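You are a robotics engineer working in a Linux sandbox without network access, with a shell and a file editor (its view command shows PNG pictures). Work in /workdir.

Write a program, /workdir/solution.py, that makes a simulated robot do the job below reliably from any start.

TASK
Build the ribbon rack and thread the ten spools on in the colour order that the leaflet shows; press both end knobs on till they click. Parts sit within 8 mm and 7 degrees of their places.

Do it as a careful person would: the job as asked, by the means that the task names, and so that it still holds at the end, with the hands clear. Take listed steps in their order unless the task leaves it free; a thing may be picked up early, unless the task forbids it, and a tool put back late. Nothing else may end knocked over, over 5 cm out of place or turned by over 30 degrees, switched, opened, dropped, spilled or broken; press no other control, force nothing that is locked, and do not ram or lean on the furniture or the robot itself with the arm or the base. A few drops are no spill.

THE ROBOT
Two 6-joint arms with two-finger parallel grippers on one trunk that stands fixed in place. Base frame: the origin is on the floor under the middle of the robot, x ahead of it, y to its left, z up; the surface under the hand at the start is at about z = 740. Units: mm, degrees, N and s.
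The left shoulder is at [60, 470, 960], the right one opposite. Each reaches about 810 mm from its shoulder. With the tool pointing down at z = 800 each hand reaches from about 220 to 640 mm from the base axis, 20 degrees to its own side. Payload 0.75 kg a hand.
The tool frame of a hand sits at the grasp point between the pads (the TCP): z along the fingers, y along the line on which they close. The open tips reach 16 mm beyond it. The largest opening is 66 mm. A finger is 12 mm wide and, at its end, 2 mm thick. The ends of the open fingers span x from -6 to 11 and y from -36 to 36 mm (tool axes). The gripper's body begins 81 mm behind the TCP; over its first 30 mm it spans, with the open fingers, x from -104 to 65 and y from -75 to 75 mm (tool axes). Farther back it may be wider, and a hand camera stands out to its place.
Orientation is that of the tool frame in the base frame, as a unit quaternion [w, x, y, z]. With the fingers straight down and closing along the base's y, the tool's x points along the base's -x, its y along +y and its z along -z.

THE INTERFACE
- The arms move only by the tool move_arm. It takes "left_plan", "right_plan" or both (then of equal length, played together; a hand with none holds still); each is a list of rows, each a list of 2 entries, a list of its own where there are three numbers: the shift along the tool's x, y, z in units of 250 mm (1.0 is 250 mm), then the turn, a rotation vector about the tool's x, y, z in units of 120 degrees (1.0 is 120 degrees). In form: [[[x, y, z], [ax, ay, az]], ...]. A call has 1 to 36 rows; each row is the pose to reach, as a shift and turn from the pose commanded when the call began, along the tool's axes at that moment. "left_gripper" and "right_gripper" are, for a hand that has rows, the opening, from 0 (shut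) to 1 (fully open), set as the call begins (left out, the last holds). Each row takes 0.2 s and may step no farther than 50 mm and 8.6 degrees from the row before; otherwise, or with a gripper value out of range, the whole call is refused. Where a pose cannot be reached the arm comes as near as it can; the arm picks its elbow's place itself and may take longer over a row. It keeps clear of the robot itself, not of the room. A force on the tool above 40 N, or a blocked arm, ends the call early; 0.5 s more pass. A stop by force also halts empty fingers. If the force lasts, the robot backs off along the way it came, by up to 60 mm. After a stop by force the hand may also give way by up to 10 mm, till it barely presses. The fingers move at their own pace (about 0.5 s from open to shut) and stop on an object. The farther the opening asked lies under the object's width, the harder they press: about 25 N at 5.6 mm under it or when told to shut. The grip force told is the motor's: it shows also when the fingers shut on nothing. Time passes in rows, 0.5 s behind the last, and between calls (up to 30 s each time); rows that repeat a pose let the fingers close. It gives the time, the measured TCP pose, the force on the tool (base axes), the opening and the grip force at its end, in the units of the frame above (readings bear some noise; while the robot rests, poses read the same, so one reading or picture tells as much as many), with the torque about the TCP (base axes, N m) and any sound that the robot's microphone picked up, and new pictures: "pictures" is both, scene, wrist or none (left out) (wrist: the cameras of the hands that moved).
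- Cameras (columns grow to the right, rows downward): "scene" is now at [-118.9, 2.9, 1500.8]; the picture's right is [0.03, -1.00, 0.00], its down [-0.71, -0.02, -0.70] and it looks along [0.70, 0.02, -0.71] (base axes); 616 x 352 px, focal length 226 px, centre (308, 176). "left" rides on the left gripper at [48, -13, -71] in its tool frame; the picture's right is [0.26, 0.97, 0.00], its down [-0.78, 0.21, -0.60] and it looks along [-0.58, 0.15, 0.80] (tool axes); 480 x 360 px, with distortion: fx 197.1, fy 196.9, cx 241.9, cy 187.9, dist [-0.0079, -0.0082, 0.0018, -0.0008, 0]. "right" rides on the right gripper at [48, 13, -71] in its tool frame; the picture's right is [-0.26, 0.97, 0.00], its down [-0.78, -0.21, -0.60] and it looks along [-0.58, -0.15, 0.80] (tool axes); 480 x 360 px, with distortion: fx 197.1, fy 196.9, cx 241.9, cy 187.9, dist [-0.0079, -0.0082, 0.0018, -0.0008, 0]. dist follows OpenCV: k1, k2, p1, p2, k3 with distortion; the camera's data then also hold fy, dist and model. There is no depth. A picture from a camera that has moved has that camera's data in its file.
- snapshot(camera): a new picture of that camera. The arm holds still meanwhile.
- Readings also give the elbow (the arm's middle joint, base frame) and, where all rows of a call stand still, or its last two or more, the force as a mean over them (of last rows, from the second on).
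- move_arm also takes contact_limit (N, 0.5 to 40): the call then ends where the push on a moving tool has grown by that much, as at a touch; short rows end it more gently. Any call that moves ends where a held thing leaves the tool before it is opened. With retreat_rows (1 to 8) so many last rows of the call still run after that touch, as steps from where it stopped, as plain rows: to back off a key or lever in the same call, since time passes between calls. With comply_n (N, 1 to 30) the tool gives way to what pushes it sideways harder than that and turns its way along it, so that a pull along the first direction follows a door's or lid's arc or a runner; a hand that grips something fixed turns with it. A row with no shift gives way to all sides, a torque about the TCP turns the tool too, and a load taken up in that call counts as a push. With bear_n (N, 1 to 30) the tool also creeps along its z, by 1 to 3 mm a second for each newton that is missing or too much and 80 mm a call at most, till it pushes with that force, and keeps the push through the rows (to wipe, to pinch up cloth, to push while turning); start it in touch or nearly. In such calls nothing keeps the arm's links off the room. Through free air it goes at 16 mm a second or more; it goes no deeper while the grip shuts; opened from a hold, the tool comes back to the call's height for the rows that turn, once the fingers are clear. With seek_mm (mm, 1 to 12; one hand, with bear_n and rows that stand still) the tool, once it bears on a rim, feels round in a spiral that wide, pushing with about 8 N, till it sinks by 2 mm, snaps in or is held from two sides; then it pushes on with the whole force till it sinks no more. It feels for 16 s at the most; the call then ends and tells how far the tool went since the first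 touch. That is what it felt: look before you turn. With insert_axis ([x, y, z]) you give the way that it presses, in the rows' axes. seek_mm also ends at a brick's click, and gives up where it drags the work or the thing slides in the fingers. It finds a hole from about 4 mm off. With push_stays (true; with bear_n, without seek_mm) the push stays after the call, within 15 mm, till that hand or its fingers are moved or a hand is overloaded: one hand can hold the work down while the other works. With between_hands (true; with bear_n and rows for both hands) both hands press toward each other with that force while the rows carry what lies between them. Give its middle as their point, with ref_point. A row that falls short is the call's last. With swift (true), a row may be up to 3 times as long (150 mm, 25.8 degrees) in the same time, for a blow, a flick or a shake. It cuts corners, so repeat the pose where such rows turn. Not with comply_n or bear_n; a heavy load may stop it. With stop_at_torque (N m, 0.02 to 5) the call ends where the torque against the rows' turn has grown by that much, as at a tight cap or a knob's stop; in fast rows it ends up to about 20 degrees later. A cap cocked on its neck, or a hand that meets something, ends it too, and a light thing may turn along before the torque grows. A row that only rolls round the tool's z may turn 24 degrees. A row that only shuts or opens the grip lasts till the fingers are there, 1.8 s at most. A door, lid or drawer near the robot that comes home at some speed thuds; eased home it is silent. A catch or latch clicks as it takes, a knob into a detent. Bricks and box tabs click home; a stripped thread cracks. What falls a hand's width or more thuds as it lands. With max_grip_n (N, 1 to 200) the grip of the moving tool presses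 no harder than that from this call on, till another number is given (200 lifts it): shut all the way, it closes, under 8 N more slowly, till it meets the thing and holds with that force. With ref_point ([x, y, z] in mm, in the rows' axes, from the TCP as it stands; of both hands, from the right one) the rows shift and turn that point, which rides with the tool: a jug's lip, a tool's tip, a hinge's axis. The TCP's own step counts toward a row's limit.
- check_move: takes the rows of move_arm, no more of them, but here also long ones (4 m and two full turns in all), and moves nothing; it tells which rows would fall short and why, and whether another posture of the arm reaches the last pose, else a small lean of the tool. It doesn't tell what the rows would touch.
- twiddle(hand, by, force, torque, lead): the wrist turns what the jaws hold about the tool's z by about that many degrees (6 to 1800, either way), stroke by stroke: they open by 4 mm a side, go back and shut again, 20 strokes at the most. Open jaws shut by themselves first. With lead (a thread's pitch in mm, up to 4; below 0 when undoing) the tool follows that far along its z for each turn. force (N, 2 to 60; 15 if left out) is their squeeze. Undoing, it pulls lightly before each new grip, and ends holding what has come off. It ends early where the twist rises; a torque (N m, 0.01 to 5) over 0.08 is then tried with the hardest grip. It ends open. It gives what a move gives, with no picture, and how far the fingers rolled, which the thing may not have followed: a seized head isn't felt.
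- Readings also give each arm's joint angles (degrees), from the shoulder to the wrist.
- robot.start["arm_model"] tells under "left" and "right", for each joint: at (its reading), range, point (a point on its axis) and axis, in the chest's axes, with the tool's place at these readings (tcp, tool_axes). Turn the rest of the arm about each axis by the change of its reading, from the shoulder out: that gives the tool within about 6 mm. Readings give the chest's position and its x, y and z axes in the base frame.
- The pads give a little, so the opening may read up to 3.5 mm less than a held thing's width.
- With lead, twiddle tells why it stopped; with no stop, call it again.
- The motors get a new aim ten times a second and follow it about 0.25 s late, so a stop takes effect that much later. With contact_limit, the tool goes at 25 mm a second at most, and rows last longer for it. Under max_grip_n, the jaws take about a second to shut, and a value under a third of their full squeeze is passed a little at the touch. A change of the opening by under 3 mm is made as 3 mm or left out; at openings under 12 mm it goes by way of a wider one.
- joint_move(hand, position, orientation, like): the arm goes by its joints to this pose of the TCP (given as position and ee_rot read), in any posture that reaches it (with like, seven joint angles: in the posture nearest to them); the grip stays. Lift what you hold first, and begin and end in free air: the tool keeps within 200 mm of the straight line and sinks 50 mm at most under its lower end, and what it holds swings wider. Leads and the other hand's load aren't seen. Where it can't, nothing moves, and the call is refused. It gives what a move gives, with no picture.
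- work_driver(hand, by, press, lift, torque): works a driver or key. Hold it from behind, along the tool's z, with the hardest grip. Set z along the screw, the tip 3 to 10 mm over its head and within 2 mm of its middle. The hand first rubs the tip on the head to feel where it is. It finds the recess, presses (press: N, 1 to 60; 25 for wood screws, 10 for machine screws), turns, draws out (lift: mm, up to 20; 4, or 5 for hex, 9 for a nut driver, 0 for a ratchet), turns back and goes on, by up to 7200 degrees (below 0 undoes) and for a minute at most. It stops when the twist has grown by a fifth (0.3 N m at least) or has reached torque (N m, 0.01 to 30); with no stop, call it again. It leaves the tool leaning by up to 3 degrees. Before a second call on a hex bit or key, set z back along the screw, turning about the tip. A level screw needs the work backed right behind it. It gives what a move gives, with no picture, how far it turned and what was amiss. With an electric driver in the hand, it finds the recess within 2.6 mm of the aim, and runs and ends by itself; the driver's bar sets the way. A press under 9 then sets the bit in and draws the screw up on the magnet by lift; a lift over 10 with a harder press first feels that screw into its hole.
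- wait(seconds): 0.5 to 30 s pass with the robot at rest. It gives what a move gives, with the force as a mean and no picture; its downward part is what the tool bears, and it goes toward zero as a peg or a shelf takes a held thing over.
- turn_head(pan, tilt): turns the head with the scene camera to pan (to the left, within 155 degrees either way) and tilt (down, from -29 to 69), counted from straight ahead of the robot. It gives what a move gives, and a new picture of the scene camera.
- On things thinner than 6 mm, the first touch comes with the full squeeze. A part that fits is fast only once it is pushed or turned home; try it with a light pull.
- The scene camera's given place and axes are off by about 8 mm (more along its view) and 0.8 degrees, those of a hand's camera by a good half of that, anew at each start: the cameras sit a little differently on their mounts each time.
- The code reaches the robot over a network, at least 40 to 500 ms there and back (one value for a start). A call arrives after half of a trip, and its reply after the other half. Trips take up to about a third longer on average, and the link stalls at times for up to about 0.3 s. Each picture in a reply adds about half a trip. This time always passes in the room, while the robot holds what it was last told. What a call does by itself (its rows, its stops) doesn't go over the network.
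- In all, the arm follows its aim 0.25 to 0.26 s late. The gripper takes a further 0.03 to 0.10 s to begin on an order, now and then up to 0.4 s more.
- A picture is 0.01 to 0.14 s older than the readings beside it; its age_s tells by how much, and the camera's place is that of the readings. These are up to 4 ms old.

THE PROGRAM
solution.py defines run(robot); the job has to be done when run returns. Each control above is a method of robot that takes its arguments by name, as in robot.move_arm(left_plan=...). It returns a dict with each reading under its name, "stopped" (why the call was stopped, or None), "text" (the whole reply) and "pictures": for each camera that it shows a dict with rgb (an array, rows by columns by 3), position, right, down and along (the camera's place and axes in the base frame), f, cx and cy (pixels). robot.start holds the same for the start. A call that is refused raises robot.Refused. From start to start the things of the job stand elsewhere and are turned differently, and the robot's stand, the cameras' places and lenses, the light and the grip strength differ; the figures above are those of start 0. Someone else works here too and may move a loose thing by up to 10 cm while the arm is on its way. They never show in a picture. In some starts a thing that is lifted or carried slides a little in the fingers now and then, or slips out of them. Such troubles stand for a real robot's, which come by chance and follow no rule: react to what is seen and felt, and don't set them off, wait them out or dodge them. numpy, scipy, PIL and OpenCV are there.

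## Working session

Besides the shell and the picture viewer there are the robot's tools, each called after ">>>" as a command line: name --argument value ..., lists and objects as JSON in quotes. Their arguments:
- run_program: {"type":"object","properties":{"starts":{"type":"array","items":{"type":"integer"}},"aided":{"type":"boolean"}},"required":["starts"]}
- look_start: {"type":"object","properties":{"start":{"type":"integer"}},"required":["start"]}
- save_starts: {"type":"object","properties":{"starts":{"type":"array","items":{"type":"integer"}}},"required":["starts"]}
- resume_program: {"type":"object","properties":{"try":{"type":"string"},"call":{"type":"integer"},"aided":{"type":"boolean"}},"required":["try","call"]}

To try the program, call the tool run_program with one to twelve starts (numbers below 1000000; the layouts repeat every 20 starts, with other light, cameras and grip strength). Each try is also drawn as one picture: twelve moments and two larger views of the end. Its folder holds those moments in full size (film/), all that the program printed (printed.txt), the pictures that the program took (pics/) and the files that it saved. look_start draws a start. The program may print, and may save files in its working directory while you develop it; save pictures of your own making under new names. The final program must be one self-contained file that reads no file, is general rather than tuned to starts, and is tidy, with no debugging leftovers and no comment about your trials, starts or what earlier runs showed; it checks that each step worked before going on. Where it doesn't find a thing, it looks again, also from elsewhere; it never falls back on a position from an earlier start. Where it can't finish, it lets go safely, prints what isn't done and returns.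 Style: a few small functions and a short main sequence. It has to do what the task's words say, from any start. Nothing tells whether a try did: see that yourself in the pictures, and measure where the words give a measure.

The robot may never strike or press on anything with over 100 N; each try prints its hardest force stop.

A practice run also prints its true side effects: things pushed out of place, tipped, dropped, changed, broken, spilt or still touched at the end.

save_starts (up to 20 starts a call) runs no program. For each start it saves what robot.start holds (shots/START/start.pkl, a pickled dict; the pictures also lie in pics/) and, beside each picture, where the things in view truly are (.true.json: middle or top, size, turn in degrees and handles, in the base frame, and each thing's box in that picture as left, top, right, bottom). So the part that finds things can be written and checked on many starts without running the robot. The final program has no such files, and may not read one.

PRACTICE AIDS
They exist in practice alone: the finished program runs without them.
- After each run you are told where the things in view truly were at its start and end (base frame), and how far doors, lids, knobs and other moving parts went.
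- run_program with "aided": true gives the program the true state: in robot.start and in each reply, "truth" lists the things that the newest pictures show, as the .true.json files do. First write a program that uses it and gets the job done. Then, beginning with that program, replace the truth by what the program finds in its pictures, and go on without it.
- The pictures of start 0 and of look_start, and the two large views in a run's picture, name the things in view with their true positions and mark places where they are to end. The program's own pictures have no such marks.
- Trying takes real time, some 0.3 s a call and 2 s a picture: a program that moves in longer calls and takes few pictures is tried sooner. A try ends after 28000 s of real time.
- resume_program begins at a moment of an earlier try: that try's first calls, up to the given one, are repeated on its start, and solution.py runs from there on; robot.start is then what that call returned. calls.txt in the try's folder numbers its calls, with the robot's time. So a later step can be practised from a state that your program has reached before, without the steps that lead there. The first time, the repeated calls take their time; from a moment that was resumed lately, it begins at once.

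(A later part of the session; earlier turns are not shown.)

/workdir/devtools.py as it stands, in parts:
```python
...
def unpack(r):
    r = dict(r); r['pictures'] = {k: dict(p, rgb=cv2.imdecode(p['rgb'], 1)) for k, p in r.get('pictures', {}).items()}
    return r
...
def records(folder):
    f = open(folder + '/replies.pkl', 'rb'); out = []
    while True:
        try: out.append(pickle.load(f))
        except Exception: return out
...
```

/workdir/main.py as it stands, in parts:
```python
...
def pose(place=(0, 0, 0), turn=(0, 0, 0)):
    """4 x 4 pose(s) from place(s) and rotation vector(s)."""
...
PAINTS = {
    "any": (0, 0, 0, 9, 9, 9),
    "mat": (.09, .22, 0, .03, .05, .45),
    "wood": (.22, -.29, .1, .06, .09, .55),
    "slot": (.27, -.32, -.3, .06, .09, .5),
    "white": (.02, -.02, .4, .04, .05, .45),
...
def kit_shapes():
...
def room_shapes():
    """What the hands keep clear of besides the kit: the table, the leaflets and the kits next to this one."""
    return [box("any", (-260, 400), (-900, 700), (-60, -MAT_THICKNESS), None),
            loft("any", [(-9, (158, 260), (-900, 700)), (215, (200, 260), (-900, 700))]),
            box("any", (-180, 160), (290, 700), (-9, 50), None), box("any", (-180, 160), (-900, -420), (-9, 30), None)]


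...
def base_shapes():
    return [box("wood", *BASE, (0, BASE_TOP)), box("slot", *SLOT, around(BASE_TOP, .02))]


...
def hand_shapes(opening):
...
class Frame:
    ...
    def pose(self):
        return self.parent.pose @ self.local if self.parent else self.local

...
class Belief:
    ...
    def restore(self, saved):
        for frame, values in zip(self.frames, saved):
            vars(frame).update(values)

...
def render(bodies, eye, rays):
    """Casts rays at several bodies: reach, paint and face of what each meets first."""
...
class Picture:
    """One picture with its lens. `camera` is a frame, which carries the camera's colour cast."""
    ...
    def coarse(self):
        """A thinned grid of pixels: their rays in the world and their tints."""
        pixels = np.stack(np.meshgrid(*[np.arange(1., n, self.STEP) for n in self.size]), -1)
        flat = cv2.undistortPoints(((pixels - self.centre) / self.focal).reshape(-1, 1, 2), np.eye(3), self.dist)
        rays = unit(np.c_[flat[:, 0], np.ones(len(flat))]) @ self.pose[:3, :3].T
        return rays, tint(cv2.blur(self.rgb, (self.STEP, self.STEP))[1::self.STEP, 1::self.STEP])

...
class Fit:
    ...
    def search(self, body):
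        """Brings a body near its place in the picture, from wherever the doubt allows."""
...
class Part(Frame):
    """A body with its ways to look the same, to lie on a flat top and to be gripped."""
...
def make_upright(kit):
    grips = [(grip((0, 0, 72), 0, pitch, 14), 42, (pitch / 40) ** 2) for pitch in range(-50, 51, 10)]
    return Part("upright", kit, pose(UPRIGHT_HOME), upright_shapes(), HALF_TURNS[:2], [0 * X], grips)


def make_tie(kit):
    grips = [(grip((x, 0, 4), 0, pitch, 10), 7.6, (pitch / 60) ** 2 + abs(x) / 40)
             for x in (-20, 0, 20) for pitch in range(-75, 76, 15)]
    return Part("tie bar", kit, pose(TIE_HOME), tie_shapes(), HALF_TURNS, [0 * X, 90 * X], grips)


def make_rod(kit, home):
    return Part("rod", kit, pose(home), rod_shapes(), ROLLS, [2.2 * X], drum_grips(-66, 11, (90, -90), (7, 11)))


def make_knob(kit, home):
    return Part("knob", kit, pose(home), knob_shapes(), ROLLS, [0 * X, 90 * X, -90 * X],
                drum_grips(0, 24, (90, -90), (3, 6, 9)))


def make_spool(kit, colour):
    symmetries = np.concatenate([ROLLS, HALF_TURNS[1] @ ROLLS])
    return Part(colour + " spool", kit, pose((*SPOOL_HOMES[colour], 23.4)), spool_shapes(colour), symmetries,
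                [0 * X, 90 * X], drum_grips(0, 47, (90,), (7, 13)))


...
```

```bash
cd /workdir && cat src/f_*.py
```

```text
# ---------------------------------------------------------------- the bench

class Failure(Exception):
    """A step did not work out."""


FLAT = spread((1, 1, .02), (.02, .02, .4))  # the doubt about a thing that may have slid a little
SLIP = spread((4, .4, 4), (.7, 4, .7))  # the same about a thing that slid between the fingers
PARKED = np.array([0, -15, 105, 0, 85, 0.])


class Bench:
    """The robot, the kit and what is known about them."""

    def __init__(self, robot):
        self.robot, self.belief, self.pictures = robot, Belief(), []
        self.arms = [Arm(robot, side, self.belief) for side in ("left", "right")]
        self.arms[1].other, self.arms[0].other = self.arms
        self.kit = Part("kit", None, pose((0, 0, TABLE_HEIGHT + MAT_THICKNESS)), kit_shapes() + base_shapes())
        self.belief.add(self.kit, spread(0, 0)).shapes = kit_shapes()
        self.base = Part("base", self.kit, np.eye(4), base_shapes())
        self.room = Frame("room", self.kit, shapes=room_shapes())
        self.upright, self.tie = make_upright(self.kit), make_tie(self.kit)
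        self.rods = [make_rod(self.kit, home) for home in ROD_HOMES]
        self.knobs = [make_knob(self.kit, home) for home in KNOB_HOMES]
        self.spools = {colour: make_spool(self.kit, colour) for colour in SPOOL_HOMES}
        self.parts = [self.base, self.upright, self.tie, *self.rods, *self.knobs, *self.spools.values()]
        for part in self.parts:
            self.belief.add(part, spread(1, (1, .01, 1)))
        self.belief.loosen(self.base, FLAT, keep=0)
        self.upright.shapes = self.tie.shapes = ()

    def at(self, *place):
        """A point of the kit's frame in the world."""
        return (self.kit.pose @ (*place, 1))[:3]

    # Seeing

    def jumps(self):
        """The parts that may have moved at a stroke, each with how far and along which axes."""
        held = [(arm.held, SLIP, arm.tool.pose) for arm in self.arms if arm.held and not arm.guided]
        return held + [(self.base, 4 * FLAT, self.base.pose @ pose(-60 * Y))]

    def observe(self, shot, camera):
        """Updates the belief from a picture. Where a part fits it badly, a jump of that part is tried."""
        picture, parts = Picture(shot, camera), [part for part in self.parts if part.shapes]
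        fit = Fit(self.belief, picture).run(self.kit, parts)
        for part, doubt, axes in self.jumps():
            due, found = fit.tally(part)
            if due >= 12 and found < .72 * due:
                before = self.belief.cov.copy()
                self.belief.loosen(part, doubt, axes=axes)
                trial = Fit(self.belief, picture).run(self.kit, parts)
                now_due, now_found = trial.tally(part)
                if now_found > max(found + 4, max(found / due + .12, .45) * now_due):
                    fit = trial
                else:
                    self.belief.cov = before
        fit.apply()
        if self.kit in fit.present:
            picture.balance(self.belief.bodies())
            camera.cast = picture.cast
            from_kit = inv(self.kit.pose)
            picture.camera = Frame(camera.name, self.kit, from_kit @ picture.pose)
            picture.hands = [Frame("hand", self.kit, from_kit @ arm.tool.pose, arm.tool.shapes) for arm in self.arms]
            self.pictures = self.pictures[-7:] + [picture]
        return fit

    def look(self, arm):
        if not arm.shot:
            arm.send([arm.command], look=True)
        shot, arm.shot = arm.shot, None
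        if arm.held and not arm.guided:
            self.belief.loosen(arm.held, SLIP / 12, axes=arm.tool.pose)
        return self.observe(shot, arm.camera)

    def find_kit(self):
        """Finds the mat with its base in a picture of the head's camera."""
        shot = self.robot.turn_head(pan=0, tilt=55)["pictures"]["scene"]
        camera = self.belief.add(Frame("head camera", None, camera_pose(shot)), spread((7, 7, 12), .8))
        evidence = Evidence(Picture(shot, camera), self.kit, [arm.tool for arm in self.arms])
        grid = np.array(list(itertools.product(range(350, 750, 20), range(-200, 500, 20), [self.kit.pose[2, 3]])))
        poses = np.concatenate([pose(grid, yaw * Z) for yaw in (-12, 0, 12)])
        self.belief.put(self.kit, poses[evidence.colour(poses)[0].argmax()], spread((10, 10, 2), (.2, .2, 5)))
        return self.observe(shot, camera)

    def view(self, arm, target, distance, unlike=(), room=20, subject=None, along=-Z):
        """Takes a picture of a point from about this far, along a line unlike some others."""
        sight = unit(arm.camera.local[:3, :3] @ (0, -.25, 1))
        turns = np.array(list(itertools.product(range(0, 360, 20), range(-60, 51, 10), (-40, -20, 0, 20, 40), (1, 1.35, 1.8))))
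        poses = turned(Z, turns[:, 0]) @ turned(Y, 180 + turns[:, 1]) @ turned(X, turns[:, 2])
        poses = pose(target) @ poses @ pose(-arm.camera.local[:3, 3] - distance * turns[:, 3:] * sight)
        lines, angles = poses[:, :3, :3] @ sight, arm.angles_for(poses)
        cost = (angle(lines, unit(np.array(along))) / 45) ** 2 + 2 * np.log(turns[:, 3]) + norm(angles - arm.angles, axis=1) / 250
        cost += sum(2 * np.exp(-(angle(lines, line) / 30) ** 2) for line in unlike)
        cost += 2 * (render([b for b in self.obstacles(arm) if b is not subject], target, -lines)[0] < distance)
        few = np.argsort(cost + strain(angles))[:500]
        best = few[self.best(cost[few] + self.cost(arm, poses[few], margin=room))]
        self.travel(arm, angles[best], look=True)
        return self.look(arm), lines[best]

    def locate(self, part, middle, radius, pictures):
        """The likeliest pose of a part that lies near a point, and what the pictures say for it."""
        part.shapes = part.model
        others = [body for body in [self.kit] + self.parts if body is not part and body.shapes]
        evidences = [Evidence(picture, part, others + picture.hands) for picture in pictures]
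        random = np.random.default_rng(len(pictures))
        places = np.c_[middle[:2] + random.uniform(-radius, radius, (20000, 2)), np.zeros(20000)]
        kit = placed(inv(self.kit.pose), places)
        places[:, 2] = self.at(0, 0, 0)[2] + np.where(within(kit, BASE), BASE_TOP, -MAT_THICKNESS * ~within(kit, MAT))
        poses = []
        for rest in part.rests:
            lying = pose(turn=rest)
            lift = -placed(lying, np.vstack([shape.corners for shape in part.shapes]))[:, 2].min()
            poses.append(pose(places + lift * Z, np.outer(random.uniform(0, 360, len(places)), Z)) @ lying)
        poses = np.concatenate(poses)
        for count, every, jitter in ((4000, 23, 4), (600, 7, 2.5), (150, 3, 1.5), (150, 1, 1), (150, 1, .5)):
            poses = poses[np.argsort(-merit(evidences, poses, every))[:count]]
            steps = random.normal(size=(3, count, 6)) * spread(jitter, (jitter / 5, jitter / 5, jitter))
            shaken = pose(poses[:, :3, 3] + steps[..., :3], steps[..., 3:]) @ pose(-poses[:, :3, 3]) @ poses
            poses = np.concatenate([poses, *shaken])
        merits = merit(evidences, poses)
        return poses[merits.argmax()], merits.max()

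    def touched(self):
        """Allows for the rack having been pushed a little."""
        self.belief.loosen(self.base, FLAT, axes=self.base.pose @ pose(-60 * Y))
        self.belief.loosen(self.kit, FLAT / 4)

    # Moving

    def obstacles(self, arm, ignore=()):
        other = arm.other
        bodies = [body for body in self.belief.bodies() if body not in (arm.tool, arm.held, *ignore)]
        return [self.room, other.forearm()] + bodies

    def cost(self, arm, poses, opening=None, ignore=(), margin=0):
        """How bad each tool pose is for the joints and for the hand's room; infinite where it can't be."""
        cost = strain(arm.angles_for(poses))
        good = np.isfinite(cost)
        points = hand_points(round(arm.opening if opening is None else opening))
        cost[good] += crowding(clearance(self.obstacles(arm, ignore), poses[good], points, 25 + margin) - margin)
        return cost

    @staticmethod
    def best(cost):
        if not np.isfinite(cost).any():
            raise Failure("no hand reaches there")
        return np.unravel_index(cost.argmin(), cost.shape) if cost.ndim > 1 else cost.argmin()

    def travel(self, arm, goal, **options):
        """Moves to a posture by the joints, over whatever is in the way."""
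        points = hand_points(round(max(arm.opening, options.get("opening") or 0)))
        if arm.held:
            points = np.vstack([points, placed(arm.held.local, arm.held.skin[0])])
        start, up = arm.angles, np.array([0, -1, 0, 0, 0, 0])
        routes = [[start + first * up, goal + last * up, goal]
                  for first, last in itertools.product((0, 6, 14, 28), repeat=2)]
        routes += [[np.r_[start[0], PARKED[1:3], start[3:]], np.r_[goal[0], PARKED[1:3], goal[3:]], goal + 10 * up, goal]]
        costs = []
        for route in routes:
            path = arm.glide(route, 20)
            room = clearance(self.obstacles(arm), arm.pose_at(path), points)
            ends = np.minimum(room[0] + .3 * norm((path - start) * LEVERS, axis=1),
                              room[-1] + .3 * norm((path - goal) * LEVERS, axis=1))
            costs.append(len(path) + 8 * np.maximum(np.minimum(ends, 20) - room, 0).max() + 1e4 * (room < np.minimum(ends, 4)).any())
            if costs[-1] == len(path) and len(costs) == 1:
                break
        if min(costs) > 1e4:
            raise Failure("no free way")
        if not arm.follow(arm.glide(routes[np.argmin(costs)]), **options):
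            raise Failure("the arm was stopped on its way")

    def park(self, arm):
        if abs(arm.angles - PARKED).max() > 3:
            self.travel(arm, PARKED)

    def slide(self, arm, T, pace=15, **options):
        """Moves the tool straight to a pose through free air."""
        if not arm.follow(arm.line(T, pace), **options):
            raise Failure("the arm was stopped on its way")
```

```bash
cd /workdir && cat src/g_*.py src/h_*.py src/z_*.py
```

```text
# ---------------------------------------------------------------- picking and placing

HOVER = 70


def back(mm):
    return pose(-mm * Z)


def grip_costs(bench, arm, part, poses, opening, ignore=()):
    """The cost of each grip (columns) in each of a part's symmetric stances (rows), over some poses
    of the part. At the last of these the hand also has to come or go."""
    cost = np.zeros(len(part.symmetries) * len(part.grips))
    tools = [(T @ part.symmetries[:, None] @ part.grips).reshape(-1, 4, 4) for T in poses]
    cost += (angle(tools[-1][:, :3, 2], -Z) / 70) ** 4
    for T, weight in [(T, 1 / len(tools)) for T in tools] + [(tools[-1] @ back(mm), .3) for mm in (HOVER / 2, HOVER)]:
        good = cost < 8
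        cost[~good] = np.inf
        cost[good] += weight * bench.cost(arm, T[good], opening, ignore)
    return cost.reshape(len(part.symmetries), -1)


def choose(bench, part, goals):
    """The hand, its pose on the part and the part's width there that best suit picking and placing."""
    options = []
    for arm in bench.arms:
        other = arm.other.tool
        take = grip_costs(bench, arm, part, [pose(40 * Z) @ part.pose, part.pose], min(part.widths[0] + 20, OPEN), [other])
        give = grip_costs(bench, arm, part, goals, part.widths[0] + 10, [part, other])
        total = take.min(0) + give.min(0) + part.costs
        k = total.argmin()
        options.append((total[k], arm, part.symmetries[take[:, k].argmin()] @ part.grips[k], part.widths[k]))
    return options[bench.best(np.array([option[0] for option in options]))][1:]


def holds(arm, width):
    return width - 4.5 < arm.opening < width + 2


def pick(bench, part, goals):
    """Picks a part up and returns the arm that holds it."""
    arm, hold, width = choose(bench, part, goals)
    bench.park(arm.other)
    bench.travel(arm, arm.angles_for(part.pose @ hold @ back(HOVER)), opening=OPEN, look=True)
    if part not in bench.look(arm).present:
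        raise Failure(f"the {part.name} is not where it was")
    bench.slide(arm, part.pose @ hold @ back(22), opening=width + 20, look=True)
    if part in bench.look(arm).absent:
        raise Failure(f"the {part.name} is not where it was")
    bench.slide(arm, part.pose @ hold @ back(4), 10)
    arm.settle(2)
    bench.slide(arm, part.pose @ hold, 5)
    arm.settle(1.3)
    arm.send([arm.command] * 3, opening=0)
    if not holds(arm, width):
        raise Failure(f"the fingers missed the {part.name}")
    bench.belief.attach(part, arm.tool)
    bench.belief.loosen(part, spread((.7, 2, .7), (1.5, .7, 1.5)), axes=arm.tool.pose)
    arm.held, arm.width, arm.guided = part, width, False
    bench.slide(arm, pose(45 * Z) @ arm.tool.pose, 10, look=True)
    bench.look(arm)
    return arm


def stance(bench, arm, goals):
    """The symmetric stance in which the held part is best brought to some poses."""
    part = arm.held
    cost = sum(bench.cost(arm, T @ part.symmetries @ inv(part.local), arm.width + 10) for T in goals)
    tools = goals[-1] @ part.symmetries @ inv(part.local)
    cost += .3 * bench.cost(arm, tools @ back(HOVER), arm.width + 10) + len(goals) * (angle(tools[:, :3, 2], -Z) / 70) ** 4
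    return part.symmetries[bench.best(cost)]


def tool_for(arm, T):
    """Where the tool has to be for its part to be at T."""
    return T @ inv(arm.held.local)


def release(bench, arm, parent, doubt):
    part, arm.held = arm.held, None
    bench.belief.attach(part, parent)
    bench.belief.loosen(part, doubt)
    arm.send([arm.command] * 2, opening=arm.width + 14)
    bench.slide(arm, arm.tool.pose @ back(HOVER), 15, look=True)
    return bench.look(arm)


# ---------------------------------------------------------------- fitting parts

SIDEWAYS = [(0, 0), (0, 1), (0, -1), (1, 0), (-1, 0)]


class Seat:
    """A part's place on another one and the straight way into it. `lead` is the part's leading point,
    which meets the way's mouth `depth` mm before the place and may be `play` mm off to go in."""

    def __init__(self, part, parent, place, way, lead, depth, play):
        self.part, self.parent, self.local = part, parent, pose(place)
        self.way, self.lead, self.depth, self.play = way, lead * way, depth, play

    def pose(self, short=0.):
        return self.parent.pose @ self.local @ pose(-short * self.way)

    def stance(self):
        """The symmetric stance that the part is nearest to."""
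        turns = inv(self.pose() @ self.part.symmetries) @ self.part.pose
        return self.part.symmetries[np.trace(turns, axis1=1, axis2=2).argmax()]

    def error(self):
        """How far the part's leading point is short of its place and to the side of its way, and the part's tilt."""
        T = inv(self.pose()) @ self.part.pose @ inv(self.stance())
        shift = (T @ (*self.lead, 1))[:3] - self.lead
        return -shift @ self.way, norm(np.cross(shift, self.way)), angle(T[:3, :3] @ self.way, self.way)

    def direction(self):
        return self.pose()[:3, :3] @ self.way

    def shifts(self, mm):
        """World shifts across the way: none at first, then to each side."""
        return [pose(mm * (a * self.pose()[:3, 0] + b * np.cross(self.direction(), self.pose()[:3, 0]))) for a, b in SIDEWAYS]


def advance(bench, arm, seat, end, pace, shift=np.eye(4)):
    """Moves the held part along its way until it is `end` mm short of its seat, and looks."""
    start, S = seat.error()[0], seat.stance()
    shorts = np.linspace(start, end, int(abs(start - end) / pace) + 2)[1:]
    touching = min(start, end) < seat.depth + 2
    path = arm.angles_for(np.array([tool_for(arm, shift @ seat.pose(short) @ S) for short in shorts]))
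    arm.follow(path, not touching, look=True)
    arm.guided = end < seat.depth
    if touching:
        bench.touched()
    bench.look(arm)


def enter(bench, arm, seat):
    """Aims the held part at the mouth of its way and leads it in. After a miss it backs off and aims anew."""
    lead_in = min(10, seat.depth / 2)
    for shift in seat.shifts(.8 * seat.play):
        for clear in (13, 7, 4):
            if clear == 13 or seat.error()[1] > seat.play / 2:
                advance(bench, arm, seat, seat.depth + clear, 3, shift)
        advance(bench, arm, seat, seat.depth - lead_in, 2, shift)
        if seat.error()[0] < seat.depth - .6 * lead_in:
            return
        advance(bench, arm, seat, seat.depth + 20, 4)
    raise Failure(f"the {seat.part.name} does not go in")


def feed(arm, seat, start, distance, step=12):
    """Moves the tool from a pose along a seat's way in short steps. Where it catches, it backs off
    and tries again a little to the side. Returns how much of the distance is left."""
    way = seat.direction()
    done = (arm.tool.pose - start)[:3, 3] @ way
    for shift in seat.shifts(1.3):
        gain = stride = 0
        while done < distance - 2.5 and gain >= stride / 2:
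            stride = min(step, distance - done)
            arm.follow(arm.line(shift @ pose((done + stride) * way) @ start, 4), free=False)
            gain = (arm.tool.pose - start)[:3, 3] @ way - done
            done += gain
        if done > distance - 4:
            break
        done -= 3
        arm.follow(arm.line(pose(done * way) @ start, 2), free=False)
    return distance - done


def insert(bench, seat, end, force=0):
    """Brings a part into its way, to `end` mm short of its seat, presses on it and lets go."""
    goals = [seat.pose(seat.depth + 20), seat.pose(end)]
    arm = pick(bench, seat.part, goals)
    bench.travel(arm, arm.angles_for(tool_for(arm, goals[0] @ stance(bench, arm, goals))), look=True)
    bench.look(arm)
    enter(bench, arm, seat)
    short = seat.error()[0]
    start = between(arm.tool.pose, tool_for(arm, seat.pose(short) @ seat.stance()), 2)[0]
    feed(arm, seat, start, short - end)
    if force:
        arm.press(force * seat.direction(), seat.part.pose[:3, 3])
    arm.relax()
    bench.belief.put(seat.part, seat.pose(seat.error()[0]), spread(1, 1))
    bench.touched()
    return arm


def pokes():
    """Tool poses in which the shut fingertips touch the origin from the side of +y."""
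    turns = np.array(list(itertools.product(range(0, 360, 20), (0, 15, 30, 45, 60), range(0, 360, 30))))
    poses = turned(Y, turns[:, 0]) @ turned(X, 90 + turns[:, 1]) @ turned(Z, turns[:, 2])
    tips = np.array(list(itertools.product(FINGER[0][1], (-2, 2), [TIP])))
    weights = np.exp(-placed(poses, tips)[..., 1])
    return poses @ pose(-weights @ tips / weights.sum(1, keepdims=True)), (turns[:, 1] / 60) ** 2


def poke_for(bench, arm, faces, ignore):
    """The best way for a hand to push on a face that passes through some poses."""
    poses, cost = pokes()
    for face in faces:
        good = np.isfinite(cost)
        cost[good] += bench.cost(arm, face @ poses[good], 0, ignore)
    cost += (angle((faces[0] @ poses)[:, :3, 2], -Z) / 70) ** 4
    return poses[bench.best(cost)], cost.min()


def fit_rod(bench, rod, x):
    seat = Seat(rod, bench.upright, (x, UPRIGHT_HALF, HOLE_HEIGHT), -Y, ROD_LENGTH, ROD_LENGTH, 2.7)
    arm = insert(bench, seat, 92)
    release(bench, arm, seat.parent, spread(1, 1))
    short, head = seat.error()[0], pose(HEAD_LENGTH * Y)
    poke = head @ poke_for(bench, arm, [seat.pose(short + 15) @ head, seat.pose() @ head], [rod])[0]
    bench.travel(arm, arm.angles_for(seat.pose(short + 15) @ poke), opening=0, look=True)
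    bench.look(arm)
    bench.slide(arm, seat.pose(short + 5) @ poke, 5)
    left = feed(arm, seat, seat.pose(short + 5) @ poke, short + 5)
    arm.press(4 * seat.direction(), (seat.pose() @ head)[:3, 3])
    arm.relax()
    bench.belief.put(rod, seat.pose(left - 1), spread(0, 0))
    hang(bench, rod, .7, .9)
    bench.touched()
    bench.slide(arm, pose(25 * Z) @ seat.pose(25) @ poke, 10, opening=OPEN, look=True)
    bench.look(arm)
    return seat


def hang(bench, rod, droop, doubt):
    """Puts a rod where it hangs in its hole, about whose middle it can tilt a little."""
    x, y, _ = rod.local[:3, 3]
    pivot = bench.upright.pose @ pose((np.sign(x) * HOLES[1], 0, HOLE_HEIGHT))
    bench.belief.put(rod, pivot @ turned(X, droop) @ pose(max(y, UPRIGHT_HALF) * Y), spread(.1, .01))
    bench.belief.loosen(rod, spread((.1, 1, .2), (doubt, 0, doubt)), axes=pivot)


def shove(bench, rod, end):
    """Allows for the spools on a rod having been pushed along by something that reaches `end` mm from its head."""
    hang(bench, rod, 1.7, .4)
    spools = [spool for spool in bench.spools.values() if spool.parent is rod]
    for spool in sorted(spools, key=lambda spool: spool.local[1, 3]):
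        middle = min(-spool.local[1, 3], end - SPOOL_WIDTH / 2)
        bench.belief.put(spool, rod.pose @ pose((0, -middle, -3.3)), spread((.3, 1.5, .2), (2, .1, 2)))
        end = middle - SPOOL_WIDTH / 2


def fit_spool(bench, rod, spool):
    seat = Seat(spool, rod, (18 - ROD_LENGTH) * Y, Y, SPOOL_WIDTH / 2, 28, 5)
    arm = insert(bench, seat, 0)
    bench.belief.attach(spool, rod)
    shove(bench, rod, ROD_LENGTH)
    release(bench, arm, rod, spread(0, 0))
    return seat


def fit_tie(bench):
    tips = np.mean([(rod.local @ (0, -ROD_LENGTH, 0, 1))[:3] for rod in bench.rods], axis=0)
    middle = UPRIGHT_HALF + 5 * SPOOL_WIDTH + 4
    seat = Seat(bench.tie, bench.upright, (tips[0], -middle, tips[2]), Y, 4, 4 - middle - tips[1], 3.5)
    arm = insert(bench, seat, 0, 3)
    for rod in bench.rods:
        shove(bench, rod, 2 * UPRIGHT_HALF + 5 * SPOOL_WIDTH + max(seat.error()[0], 0))
    bench.belief.put(bench.tie, pose(-1.3 * Z) @ bench.tie.pose, spread(1, 1.5))
    release(bench, arm, bench.upright, spread(0, 0))
    return seat


# ---------------------------------------------------------------- the job

def survey(bench):
    """Finds the kit, calibrates both arms on it and finds the parts that stand about freely."""
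    for arm in bench.arms:
        arm.synchronise()
        arm.follow(arm.glide([PARKED]))
    bench.find_kit()
    left, right = bench.arms
    for arm, spots in ((right, [(-90, -200), (-20, -270), (-100, -230)]), (left, [(-60, -20), (-90, 130), (30, 140), (-20, 170)])):
        lines = []
        for spot in spots:
            lines.append(bench.view(arm, bench.at(*spot, 10), 310, lines, room=90)[1])
        if arm is right:
            bench.park(arm)
    for part in (bench.upright, bench.tie):
        T, score = bench.locate(part, part.pose[:3, 3], 170, bench.pictures[-4:])
        bench.belief.put(part, T, spread(3, 2))
        print(part.name, score, gap(T, bench.kit.pose))
    bench.look(left)


def run(robot):
    bench = Bench(robot)
    survey(bench)
```

```bash
cd /workdir && cat devtools.py playback.py show.sh crop.py tile.py; cat dev_knob.py dev_rods.py; ls; ls runs | tail -30
```

```text
"""Development helpers: recording, overlays, replay, checkpoints."""
import sys, os, pickle, time, glob, traceback, copy
import numpy as np, cv2
np.set_printoptions(suppress=True, precision=2, linewidth=200)
import re
STD = re.compile(r'^(time|left_|right_|chest|head pan|left joints allow|right joints allow)')
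def notes(r): return ' | '.join(l for l in r.get('text', '').split('\n') if not STD.match(l))
def pack(r):
    r = dict(r); r['pictures'] = {k: dict(p, rgb=cv2.imencode('.png', p['rgb'])[1]) for k, p in r.get('pictures', {}).items()}
    return r
def unpack(r):
    r = dict(r); r['pictures'] = {k: dict(p, rgb=cv2.imdecode(p['rgb'], 1)) for k, p in r.get('pictures', {}).items()}
    return r
class Recorder:
    def __init__(s, robot, first=0):
        s.robot, s.start, s.Refused, s.calls = robot, robot.start, robot.Refused, first
        s.file = open('replies.pkl', 'wb'); pickle.dump(('start', {}, pack(robot.start)), s.file); s.reply = robot.start
    def __getattr__(s, name):
        f = getattr(s.robot, name)
        def call(**kw):
            try: r = f(**kw)
            except s.Refused as e:
                print('REFUSED', name, e); raise
            s.calls += 1; s.reply = r
            pickle.dump((name, kw, pack(r)), s.file); s.file.flush()
            if name != 'snapshot' and (notes(r) or r.get('stopped')): log(f'  [{s.calls}] {name}', {k: v for k, v in kw.items() if 'plan' not in k}, r.get('stopped'), '::', notes(r)[:400])
            return r
        return call
def records(folder):
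    f = open(folder + '/replies.pkl', 'rb'); out = []
    while True:
        try: out.append(pickle.load(f))
        except Exception: return out
def overlay(m, fit, name, s=2):
    p = fit.picture
    im = cv2.resize(p.rgb.astype(np.uint8)[..., ::-1], None, fx=s, fy=s, interpolation=cv2.INTER_CUBIC)
    try:
        e = m.Edges(p, fit.belief.bodies(), list(fit.agreement)); e.match(np.full(len(e.owner), 2.))
        good = (e.weights > 0) & (np.linalg.norm(e.found - e.pixels, axis=1) < 1)
        for u, g in zip(e.pixels, good):
            cv2.circle(im, tuple(np.round(((u + .5) * s - .5) * 16).astype(int)), 14, (0, 255, 0) if g else (0, 0, 255), -1, cv2.LINE_AA, 4)
    except Exception as ex: print('overlay', ex)
    if 'head' not in p.camera.name: im = cv2.rotate(im, cv2.ROTATE_180)
    cv2.imwrite(name, im, [cv2.IMWRITE_JPEG_QUALITY, 88])
def brief(fit):
    return ' '.join(f'{b.name.split()[0]}:{n}/{a:.2f}/{fit.colour.get(b, -1):.2f}{"" if b in fit.present else "!" if b in fit.absent else "?"}' for b, (n, a) in fit.agreement.items() if b in fit.absent or b.name == 'kit' or b in FOCUS or 'hand' in getattr(b.parent, 'name', ''))
FOCUS = []

def instrument(m, rec):
    """Logs looks, failures and lags of a run."""
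    os.makedirs('ov', exist_ok=True); os.makedirs('ck', exist_ok=True); lags = []
    observe = m.Bench.observe
    def obs(self, shot, camera):
        t = time.time(); fit = observe(self, shot, camera)
        log(f'[{rec.calls}] {camera.name} {time.time()-t:.1f}s', brief(fit)); overlay(m, fit, f'ov/{rec.calls:03d}.jpg')
        checkpoint(self, 'ck/%03d' % rec.calls)
        return fit
    m.Bench.observe = obs
    follow = m.Arm.follow
    def fol(self, path, *a, **kw):
        before = self.angles; ok = follow(self, path, *a, **kw)
        lags.append((self.side, before, self.aim, self.command, self.angles, self.direction.copy(), self.moved.copy(), ok, len(path)))
        pickle.dump(lags, open('lags.pkl', 'wb'))
        log(f'   [{rec.calls}] {self.side[0]} n{len(path)} miss', (self.pose_at(self.angles)[:3, 3] - self.pose_at(self.aim)[:3, 3]).round(1), 'q', self.angles.round(), 'F', self.force, 'open', self.opening)
        return ok
    m.Arm.follow = fol
    pick = m.pick
    def pk(bench, part, *a, **k):
        FOCUS[:] = [part]; log('== pick', part.name); return pick(bench, part, *a, **k)
    m.pick = pk
    advance = m.advance
    def adv(bench, arm, seat, end, *a, **k):
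        advance(bench, arm, seat, end, *a, **k); log(f'  advance to {end - seat.depth:.0f}: at', np.subtract(seat.error(), (seat.depth, 0, 0)), 'base', m.gap(bench.base.local, np.eye(4))[[0,1,5]], 'F', arm.force)
    m.advance = adv
    feed = m.feed
    def fd(arm, seat, start, distance, *a, **k):
        n = rec.calls; left = feed(arm, seat, start, distance, *a, **k); log(f'  feed {distance:.0f}: left {left:.1f} in {rec.calls - n} calls'); return left
    m.feed = fd
    choose = m.choose
    def ch(bench, part, *a, **k):
        t = time.time(); r = choose(bench, part, *a, **k); log(f'  choose {time.time() - t:.1f}s', r[0].side, 'tool z', (part.pose @ r[1])[:3, 2], 'x', (part.pose @ r[1])[:3, 0], 'at', r[1][:3, 3]); return r
    m.choose = ch
def log(*a):
    with open('log.txt', 'a') as f: print(*a, file=f)
def checkpoint(bench, name, **extra):
    rec = bench.robot; pics = bench.pictures
    for o in [bench] + bench.arms: o.robot = None
    bench.pictures = []
    pickle.dump((rec.calls, bench, extra), open(f'{name}.pkl' if '/' in name else f'ck_{name}.pkl', 'wb'))
    bench.pictures = pics
    for o in [bench] + bench.arms: o.robot = rec
    if '/' not in name: log('## checkpoint', name, 'call', rec.calls)
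def restore(path, rec=None):
    calls, bench, extra = pickle.load(open('/workdir/runs/' + path, 'rb'))
    if rec: rec.calls = calls
    for o in [bench] + bench.arms: o.robot = rec
    bench.arms[1].other, bench.arms[0].other = bench.arms
    return bench
"""playback.py RUN : runs that run's solution.py (with the present main.py) against its recorded replies."""
import sys, runpy, shutil
from devtools import *
import devtools
class Done(BaseException): pass
class Playback:
    class Refused(Exception): pass
    def __init__(s, folder):
        s.R = records(folder); s.start = unpack(s.R[0][2]); s.k = 0
    def __getattr__(s, name):
        def call(**kw):
            s.k += 1
            if s.k >= len(s.R): raise Done
            n, k, r = s.R[s.k]
            if n != name or set(k) != set(kw): print('diverged at', s.k, n, list(k), name, list(kw)); raise Done
            return unpack(r)
        return call
def play(run, source=None):
    folder = os.path.abspath(glob.glob('/workdir/runs/' + run + '*')[0]); robot = Playback(folder)
    shutil.rmtree('/workdir/view/play', ignore_errors=True); os.makedirs('/workdir/view/play'); os.chdir('/workdir/view/play')
    try: runpy.run_path(source or folder + '/solution.py')['run'](robot)
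    except Done: pass
if __name__ == '__main__': play(*sys.argv[1:])
#!/bin/sh
# show.sh RUN [from-pattern]
cd /workdir; sed -n "/${2:-.}/,\$p" runs/$1*/log.txt | grep -v '^   \[' | cut -c1-${W:-230}; grep -A30 Traceback runs/$1*/printed.txt | tail -8
import cv2,sys,numpy as np
# crop.py out x0 y0 w h scale cols files
out=sys.argv[1]; x,y,w,h=map(int,sys.argv[2:6]); sc=float(sys.argv[6]); cols=int(sys.argv[7]); ims=[]
for f in sys.argv[8:]:
    im=cv2.imread(f)
    if im.shape[1]==480: im=cv2.resize(cv2.rotate(im,cv2.ROTATE_180),None,fx=2,fy=2,interpolation=cv2.INTER_CUBIC)
    im=cv2.resize(im[y:y+h,x:x+w],None,fx=sc,fy=sc,interpolation=cv2.INTER_CUBIC); cv2.putText(im,f.split('/')[-1][:-4],(3,14),0,0.5,(0,255,255),1); ims.append(im)
while len(ims)%cols: ims.append(ims[0]*0)
cv2.imwrite(out,np.vstack([np.hstack(ims[k:k+cols]) for k in range(0,len(ims),cols)]))
import cv2,sys,numpy as np
# usage: tile.py out scale cols [-r] files...
out=sys.argv[1]; sc=float(sys.argv[2]); cols=int(sys.argv[3]); fs=sys.argv[4:]
rot=False
if fs[0]=='-r': rot=True; fs=fs[1:]
ims=[]
for f in fs:
    im=cv2.imread(f)
    if rot: im=cv2.rotate(im,cv2.ROTATE_180)
    im=cv2.resize(im,None,fx=sc,fy=sc,interpolation=cv2.INTER_CUBIC if sc>1 else cv2.INTER_AREA)
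    cv2.putText(im,f.split('/')[-1][:-4],(3,14),0,0.5,(0,255,255),1)
    ims.append(im)
h=max(i.shape[0] for i in ims); w=max(i.shape[1] for i in ims)
rows=(len(ims)+cols-1)//cols
o=np.zeros((rows*h,cols*w,3),np.uint8)
for k,im in enumerate(ims):
    o[k//cols*h:k//cols*h+im.shape[0],k%cols*w:k%cols*w+im.shape[1]]=im
cv2.imwrite(out,o)
import sys; sys.path.insert(0, '/workdir')
from devtools import *
import main as m
from main import *
def run(robot):
    rec = Recorder(robot); instrument(m, rec)
    bench = restore('026_start0/ck_tie.pkl', rec)
    left, right = bench.arms
    def tips(): log('TIPS', [(rod.local @ (0, -ROD_LENGTH, 0, 1))[:3] for rod in bench.rods], 'tie', gap(bench.tie.local, np.eye(4))[:3])
    for k, pair in enumerate(COLOUR_ORDER):
        for rod, colour in zip(bench.rods, pair[::-1]):
            bench.belief.put(bench.spools[colour], bench.upright.pose @ pose((np.sign(rod.local[0, 3]) * 43, -31 - 20 * k, 65.5 - .65 * k)), spread(1, 1))
    rod, knob = bench.rods[0], bench.knobs[0]
    seat = Seat(rod, bench.upright, (43, UPRIGHT_HALF, HOLE_HEIGHT), -Y, ROD_LENGTH, ROD_LENGTH, 2.7)
    head = pose(HEAD_LENGTH * Y); arm = left
    bench.belief.loosen(rod, spread((0, 3, 0), 0))
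    poke = head @ poke_for(bench, arm, [seat.pose(20) @ head, seat.pose() @ head], [rod])[0]
    bench.travel(arm, arm.angles_for(seat.pose(25) @ poke), look=True); bench.look(arm); tips()
    bench.slide(arm, seat.pose(12) @ poke, 5, opening=0)
    m.feed(arm, seat, seat.pose(12) @ poke, 12)
    arm.press(4 * seat.direction(), (seat.pose() @ head)[:3, 3]); arm.relax()
    bench.belief.put(rod, seat.pose(), spread(0, 0)); hang(bench, rod, 1.7, .4); bench.touched()
    bench.slide(arm, pose(25 * Z) @ seat.pose(25) @ poke, 10, opening=OPEN, look=True); bench.look(arm); tips()
    checkpoint(bench, 'home')
    seat = Seat(knob, rod, (-ROD_LENGTH + 19.7 - 10.5) * Y, Y, 10.5, 19.7, 3.5)
    arm = m.insert(bench, seat, 4); log('IN', seat.error())
    m.release(bench, arm, rod, spread(1, 3)); log('DONE', seat.error()); tips()
    checkpoint(bench, 'knob')
    bench.view(left, bench.at(43, -140, 72), 150, along=(0, 0, -1)); tips()
    bench.view(left, bench.at(43, 20, 72), 150, along=(0, -.5, -1)); tips()
    checkpoint(bench, 'seen')
import sys; sys.path.insert(0, '/workdir')
from devtools import *
import main as m
from main import *
def run(robot):
    rec = Recorder(robot); instrument(m, rec)
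    bench = restore('014_start0/ck_done0.pkl', rec)
    bench.belief.put(bench.upright, bench.upright.pose @ turned(Z, 180), spread(.3, .2))
    for rod in bench.rods:
        new = make_rod(bench.kit, (0,0,0)); rod.grips, rod.widths, rod.costs = new.grips, new.widths, new.costs
    for arm in bench.arms: arm.tool.shapes = hand_shapes(round(arm.opening)); arm.guided = False
    seats = [None]+[Seat(rod, bench.upright, (x, UPRIGHT_HALF, HOLE_HEIGHT), -Y, ROD_LENGTH, -ROD_LENGTH * Y) for rod, x in zip(bench.rods, HOLES[::-1])]
    for seat in seats[1:]:
        part = seat.part
        def state(tag): log(tag, np.round(seat.error(), 2), 'base', gap(bench.base.local, np.eye(4))[[0,1,5]], 'lag', arm.command - arm.angles, 'F', arm.force)
        goals = [seat.pose(seat.depth + 20), seat.pose(92)]
        arm = m.pick(bench, part, goals); G = part.local
        S = stance(bench, arm, goals)
        bench.travel(arm, arm.angles_for(tool_for(arm, goals[0] @ S)), look=True)
        bench.look(arm); state('before')
        eyes = [arm]
        for short, pace in [(seat.depth + 12, 3), (seat.depth + 5, 3), (seat.depth - 12, 2), (130, 4), (92, 5)]:
            advance(bench, arm, seat, S, short, pace, eyes); state('moved %d' % short)
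            if seat.error()[0] > short + 7: return
        arm.relax(); state('relaxed')
        bench.belief.put(part, part.pose @ inv(S), spread(1, 1))
        release(bench, arm, seat.parent, spread(1, 1)); state('released')
        head = pose(HEAD_LENGTH * Y)
        P, c = poke_for(bench, arm, [seat.pose(92 + 15) @ head, seat.pose() @ head], [part]); log(c, gap(P, np.eye(4)))
        short = seat.error()[0]
        bench.travel(arm, arm.angles_for(seat.pose(short + 15) @ head @ P), opening=0, look=True); bench.look(arm)
        bench.slide(arm, seat.pose(short + 5) @ head @ P, 5); state('behind')
        for short in (45, 0):
            ok = arm.follow(arm.line(seat.pose(short) @ head @ P, 5), False, look=True)
            bench.belief.put(part, seat.pose(max(0, (inv(seat.pose() @ head) @ arm.tool.pose @ inv(P))[1, 3])), spread((.5, 2, .5), 1)); state('pushed %s' % ok)
            bench.touched(); bench.look(arm); state('seen')
        arm.press(5 * seat.pose()[:3, :3] @ seat.way, (seat.pose() @ head)[:3, 3]); state('pressed')
        arm.relax(); state('relaxed')
        bench.slide(arm, pose(25 * Y + 25 * Z) @ arm.tool.pose, 10, opening=OPEN, look=True)
        bench.touched(); bench.belief.loosen(part, spread((.5, 2, .5), 1)); bench.look(arm); state('seen')
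        log(gap(part.local, seat.local))
        checkpoint(bench, 'done%d' % seats.index(seat))
__pycache__
armdata.pkl
ba.pkl
base0.py
build.sh
crop.py
dev.py
dev_knob.py
dev_rods.py
devtools.py
fingers.pkl
fsets.pkl
main.py
pics
playback.py
plot.py
pnp0.py
poses0.pkl
replay.py
runs
shots
show.sh
solution.py
src
start0
t1.py
t10.py
t11.py
t12.py
t13.py
t14.py
t15.py
t16.py
t17.py
t18.py
t19.py
t2.py
t2.txt
t20.py
t21.py
t22.py
t23.py
t3.py
t4.py
t5.py
t6.py
t7.py
t8.py
t9.py
tile.py
view
vis0.py
002_start1
003_start0
004_start0
005_start0
006_start0
007_start0
007_start20
008_start0
008_start20
009_start0
009_start15
010_start0
011_start0
012_start0
013_start0
014_start0
015_start0
016_start0
017_start0
018_start0
019_start0
020_start0
021_start0
022_start0
023_start0
024_start0
025_start0
026_start0
027_start0
028_start0
```

View /workdir/start0/pics/000_scene.png

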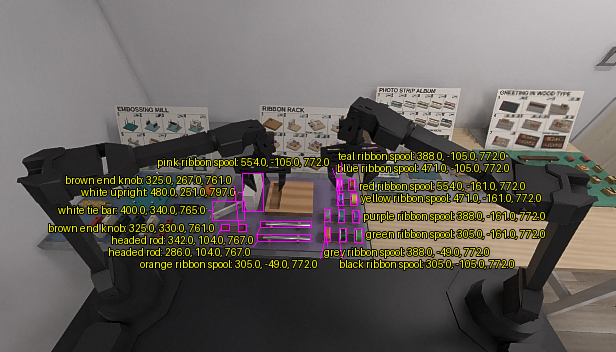

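```bash
cd /workdir && cat >> devtools.py <<'EOF'
def refresh(m, bench):
    """Gives the parts of an old checkpoint their present models."""
    k = bench.kit
    new = [(bench.upright, m.make_upright(k)), (bench.tie, m.make_tie(k))] + [(r, m.make_rod(k, (0, 0, 0))) for r in bench.rods] + [(r, m.make_knob(k, (0, 0, 0))) for r in bench.knobs] + [(s, m.make_spool(k, c)) for c, s in bench.spools.items()]
    new += [(bench.base, m.Part('base', k, np.eye(4), m.base_shapes())), (k, m.Part('kit', None, np.eye(4), m.kit_shapes() + m.base_shapes()))]
    for old, part in new:
        for key, value in vars(part).items():
            if key not in ('parent', 'local', 'name'): setattr(old, key, value)
    k.shapes = m.kit_shapes(); bench.room.shapes = m.room_shapes()
    for arm in bench.arms: arm.tool.shapes = m.hand_shapes(round(arm.opening))
    return bench
def looks(m, run):
    """Yields (call, bench after the look, picture) of a run."""
    folder = glob.glob('/workdir/runs/' + run + '*')[0]; R = records(folder); cks = sorted(glob.glob(folder + '/ck/*.pkl'))
    calls = [int(os.path.basename(c)[:-4]) for c in cks]
    with_pictures = [k for k, r in enumerate(R) if k and r[2]['pictures']]
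    first = calls[0] - with_pictures[0]
    for call, ck in zip(calls, cks):
        bench = restore(ck.split('/runs/')[1]); r = unpack(R[call - first][2])
        for arm in bench.arms:
            if arm.side in r['pictures']: yield call, bench, m.Picture(r['pictures'][arm.side], arm.camera)
EOF
cat > tints.py <<'EOF'
from devtools import *
import main as m
from collections import defaultdict
data = defaultdict(list)
for run in sys.argv[2:]:
    for call, bench, p in looks(m, run):
        refresh(m, bench)
        bodies = bench.belief.bodies(); rays, tints = p.coarse()
        _, paint, face = m.render(bodies, p.pose[:3, 3], rays); shape = tints.shape[:2]
        key = (face * 100 + paint).reshape(shape).astype(np.float32)
        inner = (cv2.erode(key, np.ones((3, 3))) == cv2.dilate(key, np.ones((3, 3)))).ravel()
        t = tints.reshape(-1, 3) - p.cast
        for k in np.unique(key.ravel()[inner]).astype(int):
            sel = inner & (key.ravel() == k); b = bodies[k // 10000]
            if k % 100 and sel.sum() >= 2 and re.search(sys.argv[1], b.name): data[b.name, list(m.PAINTS)[k % 100], k // 100 % 100].append(np.median(t[sel], 0))
for k in sorted(data):
    v = np.array(data[k]); print(k, len(v), np.percentile(v, 50, 0), np.percentile(v, 10, 0), np.percentile(v, 90, 0), m.PAINTS[k[1]])
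EOF
ls runs/026_start0 runs/024_start0; python tints.py 'knob|rod|base|upr|tie|kit|black|grey' 026 027 028 2>&1 | tail -60
```

```text
runs/024_start0:
calls.txt
ck
ck_rods.pkl
film
film.png
lags.pkl
log.txt
ov
pics
printed.txt
replies.pkl
solution.py

runs/026_start0:
calls.txt
ck
ck_black.pkl
ck_green.pkl
ck_grey.pkl
ck_pink.pkl
ck_teal.pkl
ck_tie.pkl
ck_yellow.pkl
film
film.png
lags.pkl
log.txt
ov
pics
printed.txt
replies.pkl
solution.py
Traceback (most recent call last):
  File "/workdir/tints.py", line 6, in <module>
    for call, bench, p in looks(m, run):
                          ~~~~~^^^^^^^^
  File "/workdir/devtools.py", line 112, in looks
    folder = glob.glob('/workdir/runs/' + run + '*')[0]; R = records(folder); cks = sorted(glob.glob(folder + '/ck/*.pkl'))
                                                             ~~~~~~~^^^^^^^^
  File "/workdir/devtools.py", line 30, in records
    f = open(folder + '/replies.pkl', 'rb'); out = []
FileNotFoundError: [Errno 2] No such file or directory: '/workdir/runs/028_start0/replies.pkl'
```

```bash
cd /workdir && python tints.py 'knob|rod|base|upr|tie|kit|black|grey' 026 024 2>&1 | tail -60
```

```text
('base', 'wood', np.int64(0)) 6 [ 0.27 -0.22 -0.48] [ 0.25 -0.24 -0.54] [ 0.29 -0.2  -0.4 ] (0.22, -0.29, 0.1, 0.06, 0.09, 0.55)
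('base', 'wood', np.int64(1)) 28 [ 0.26 -0.26 -0.26] [ 0.25 -0.28 -0.44] [ 0.27 -0.24 -0.15] (0.22, -0.29, 0.1, 0.06, 0.09, 0.55)
('base', 'wood', np.int64(3)) 51 [ 0.23 -0.28 -0.28] [ 0.2  -0.3  -0.76] [ 0.25 -0.22 -0.  ] (0.22, -0.29, 0.1, 0.06, 0.09, 0.55)
('base', 'wood', np.int64(4)) 8 [ 0.26 -0.21 -0.79] [ 0.25 -0.22 -0.85] [ 0.27 -0.19 -0.74] (0.22, -0.29, 0.1, 0.06, 0.09, 0.55)
('black spool', 'black', np.int64(0)) 16 [-0.01  0.03 -0.38] [-0.03  0.03 -1.11] [ 0.01  0.06 -0.14] (0, 0.04, -0.75, 0.06, 0.07, 0.45)
('black spool', 'black', np.int64(1)) 6 [ 0.03  0.06 -1.66] [ 0.01  0.01 -2.16] [ 0.06  0.09 -1.41] (0, 0.04, -0.75, 0.06, 0.07, 0.45)
('black spool', 'card', np.int64(0)) 1 [ 0.02 -0.04  0.54] [ 0.02 -0.04  0.54] [ 0.02 -0.04  0.54] (0.03, -0.02, 0.4, 0.07, 0.08, 0.6)
('black spool', 'card', np.int64(1)) 5 [ 0.04 -0.05 -0.67] [ 0.03 -0.06 -0.99] [ 0.07 -0.02 -0.25] (0.03, -0.02, 0.4, 0.07, 0.08, 0.6)
('black spool', 'hole', np.int64(1)) 4 [ 0.02 -0.04 -0.21] [ 0.02 -0.05 -0.52] [ 0.02 -0.04 -0.09] (0.03, -0.03, -0.5, 0.2, 0.2, 0.8)
('grey spool', 'card', np.int64(0)) 2 [ 0.4   0.18 -0.37] [ 0.38  0.16 -0.37] [ 0.41  0.2  -0.36] (0.03, -0.02, 0.4, 0.07, 0.08, 0.6)
('grey spool', 'card', np.int64(1)) 9 [ 0.04 -0.02 -0.14] [ 0.02 -0.04 -0.41] [0.13 0.01 0.2 ] (0.03, -0.02, 0.4, 0.07, 0.08, 0.6)
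('grey spool', 'grey', np.int64(0)) 20 [ 0.51  0.27 -0.04] [-0.03  0.02 -0.25] [0.55 0.29 0.11] (-0.02, 0.04, 0.2, 0.045, 0.05, 0.45)
('grey spool', 'grey', np.int64(1)) 11 [-0.03  0.04 -0.49] [-0.03  0.03 -0.57] [-0.01  0.06 -0.26] (-0.02, 0.04, 0.2, 0.045, 0.05, 0.45)
('grey spool', 'hole', np.int64(1)) 9 [ 0.02 -0.04 -0.69] [ 0.01 -0.06 -1.01] [ 0.04 -0.03 -0.25] (0.03, -0.03, -0.5, 0.2, 0.2, 0.8)
('kit', 'mat', np.int64(3)) 63 [0.09 0.22 0.01] [0.09 0.22 0.  ] [0.09 0.22 0.02] (0.09, 0.22, 0, 0.03, 0.05, 0.45)
('kit', 'wood', np.int64(0)) 7 [ 0.23 -0.21 -0.5 ] [ 0.21 -0.28 -0.84] [ 0.28 -0.15 -0.05] (0.22, -0.29, 0.1, 0.06, 0.09, 0.55)
('kit', 'wood', np.int64(1)) 4 [ 0.25 -0.24 -0.4 ] [ 0.25 -0.25 -0.44] [ 0.25 -0.23 -0.37] (0.22, -0.29, 0.1, 0.06, 0.09, 0.55)
('kit', 'wood', np.int64(3)) 37 [ 0.23 -0.28  0.08] [ 0.2  -0.31 -0.04] [ 0.25 -0.26  0.22] (0.22, -0.29, 0.1, 0.06, 0.09, 0.55)
('kit', 'wood', np.int64(4)) 3 [ 0.26 -0.18 -0.99] [ 0.24 -0.21 -1.06] [ 0.33 -0.1  -0.67] (0.22, -0.29, 0.1, 0.06, 0.09, 0.55)
('kit', 'wood', np.int64(5)) 18 [ 0.28 -0.24 -0.77] [ 0.26 -0.27 -0.89] [ 0.31 -0.18 -0.5 ] (0.22, -0.29, 0.1, 0.06, 0.09, 0.55)
('knob', 'brown', np.int64(0)) 17 [ 0.25 -0.12 -0.52] [ 0.22 -0.21 -0.89] [ 0.3  -0.1  -0.41] (0.29, -0.19, -0.5, 0.07, 0.09, 0.45)
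('knob', 'brown', np.int64(1)) 6 [ 0.32 -0.13 -1.07] [ 0.31 -0.15 -1.17] [ 0.33 -0.09 -0.96] (0.29, -0.19, -0.5, 0.07, 0.09, 0.45)
('knob', 'hole', np.int64(1)) 6 [ 0.29 -0.1  -2.43] [ 0.25 -0.17 -2.52] [ 0.34 -0.09 -2.36] (0.03, -0.03, -0.5, 0.2, 0.2, 0.8)
('rod', 'brown', np.int64(0)) 1 [ 0.21 -0.11 -0.91] [ 0.21 -0.11 -0.91] [ 0.21 -0.11 -0.91] (0.29, -0.19, -0.5, 0.07, 0.09, 0.45)
('rod', 'brown', np.int64(1)) 3 [ 0.3  -0.12 -0.93] [ 0.29 -0.13 -1.08] [ 0.31 -0.12 -0.88] (0.29, -0.19, -0.5, 0.07, 0.09, 0.45)
('rod', 'steel', np.int64(0)) 21 [-0.    0.01  0.17] [-0.01 -0.04 -0.08] [0.03 0.02 0.43] (0.01, 0.02, 0.35, 0.05, 0.07, 0.6)
('rod', 'steel', np.int64(1)) 8 [0.01 0.02 0.15] [ 0.   -0.01  0.03] [0.05 0.07 0.59] (0.01, 0.02, 0.35, 0.05, 0.07, 0.6)
('tie bar', 'hole', np.int64(1)) 1 [ 0.01 -0.02 -0.23] [ 0.01 -0.02 -0.23] [ 0.01 -0.02 -0.23] (0.03, -0.03, -0.5, 0.2, 0.2, 0.8)
('tie bar', 'white', np.int64(1)) 5 [ 0.02 -0.    0.11] [ 0.02 -0.    0.06] [ 0.02 -0.    0.22] (0.02, -0.02, 0.4, 0.04, 0.05, 0.45)
('tie bar', 'white', np.int64(3)) 16 [ 0.01 -0.02  0.32] [ 0.01 -0.03  0.2 ] [ 0.01 -0.02  0.47] (0.02, -0.02, 0.4, 0.04, 0.05, 0.45)
('tie bar', 'white', np.int64(4)) 1 [ 0.06  0.   -0.27] [ 0.06  0.   -0.27] [ 0.06  0.   -0.27] (0.02, -0.02, 0.4, 0.04, 0.05, 0.45)
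('upright', 'hole', np.int64(1)) 2 [ 0.   -0.02 -0.77] [ 0.   -0.02 -0.81] [ 0.   -0.02 -0.74] (0.03, -0.03, -0.5, 0.2, 0.2, 0.8)
('upright', 'white', np.int64(0)) 3 [ 0.08 -0.05 -0.06] [ 0.05 -0.07 -0.17] [ 0.1  -0.01  0.04] (0.02, -0.02, 0.4, 0.04, 0.05, 0.45)
('upright', 'white', np.int64(1)) 31 [ 0.03 -0.04  0.18] [ 0.03 -0.07 -0.39] [ 0.07 -0.03  0.36] (0.02, -0.02, 0.4, 0.04, 0.05, 0.45)
('upright', 'white', np.int64(3)) 12 [ 0.   -0.02  0.65] [ 0.   -0.03  0.41] [ 0.01 -0.01  0.72] (0.02, -0.02, 0.4, 0.04, 0.05, 0.45)
('upright', 'white', np.int64(4)) 8 [ 0.04  0.   -0.24] [ 0.04 -0.01 -0.26] [ 0.05  0.01 -0.17] (0.02, -0.02, 0.4, 0.04, 0.05, 0.45)
```

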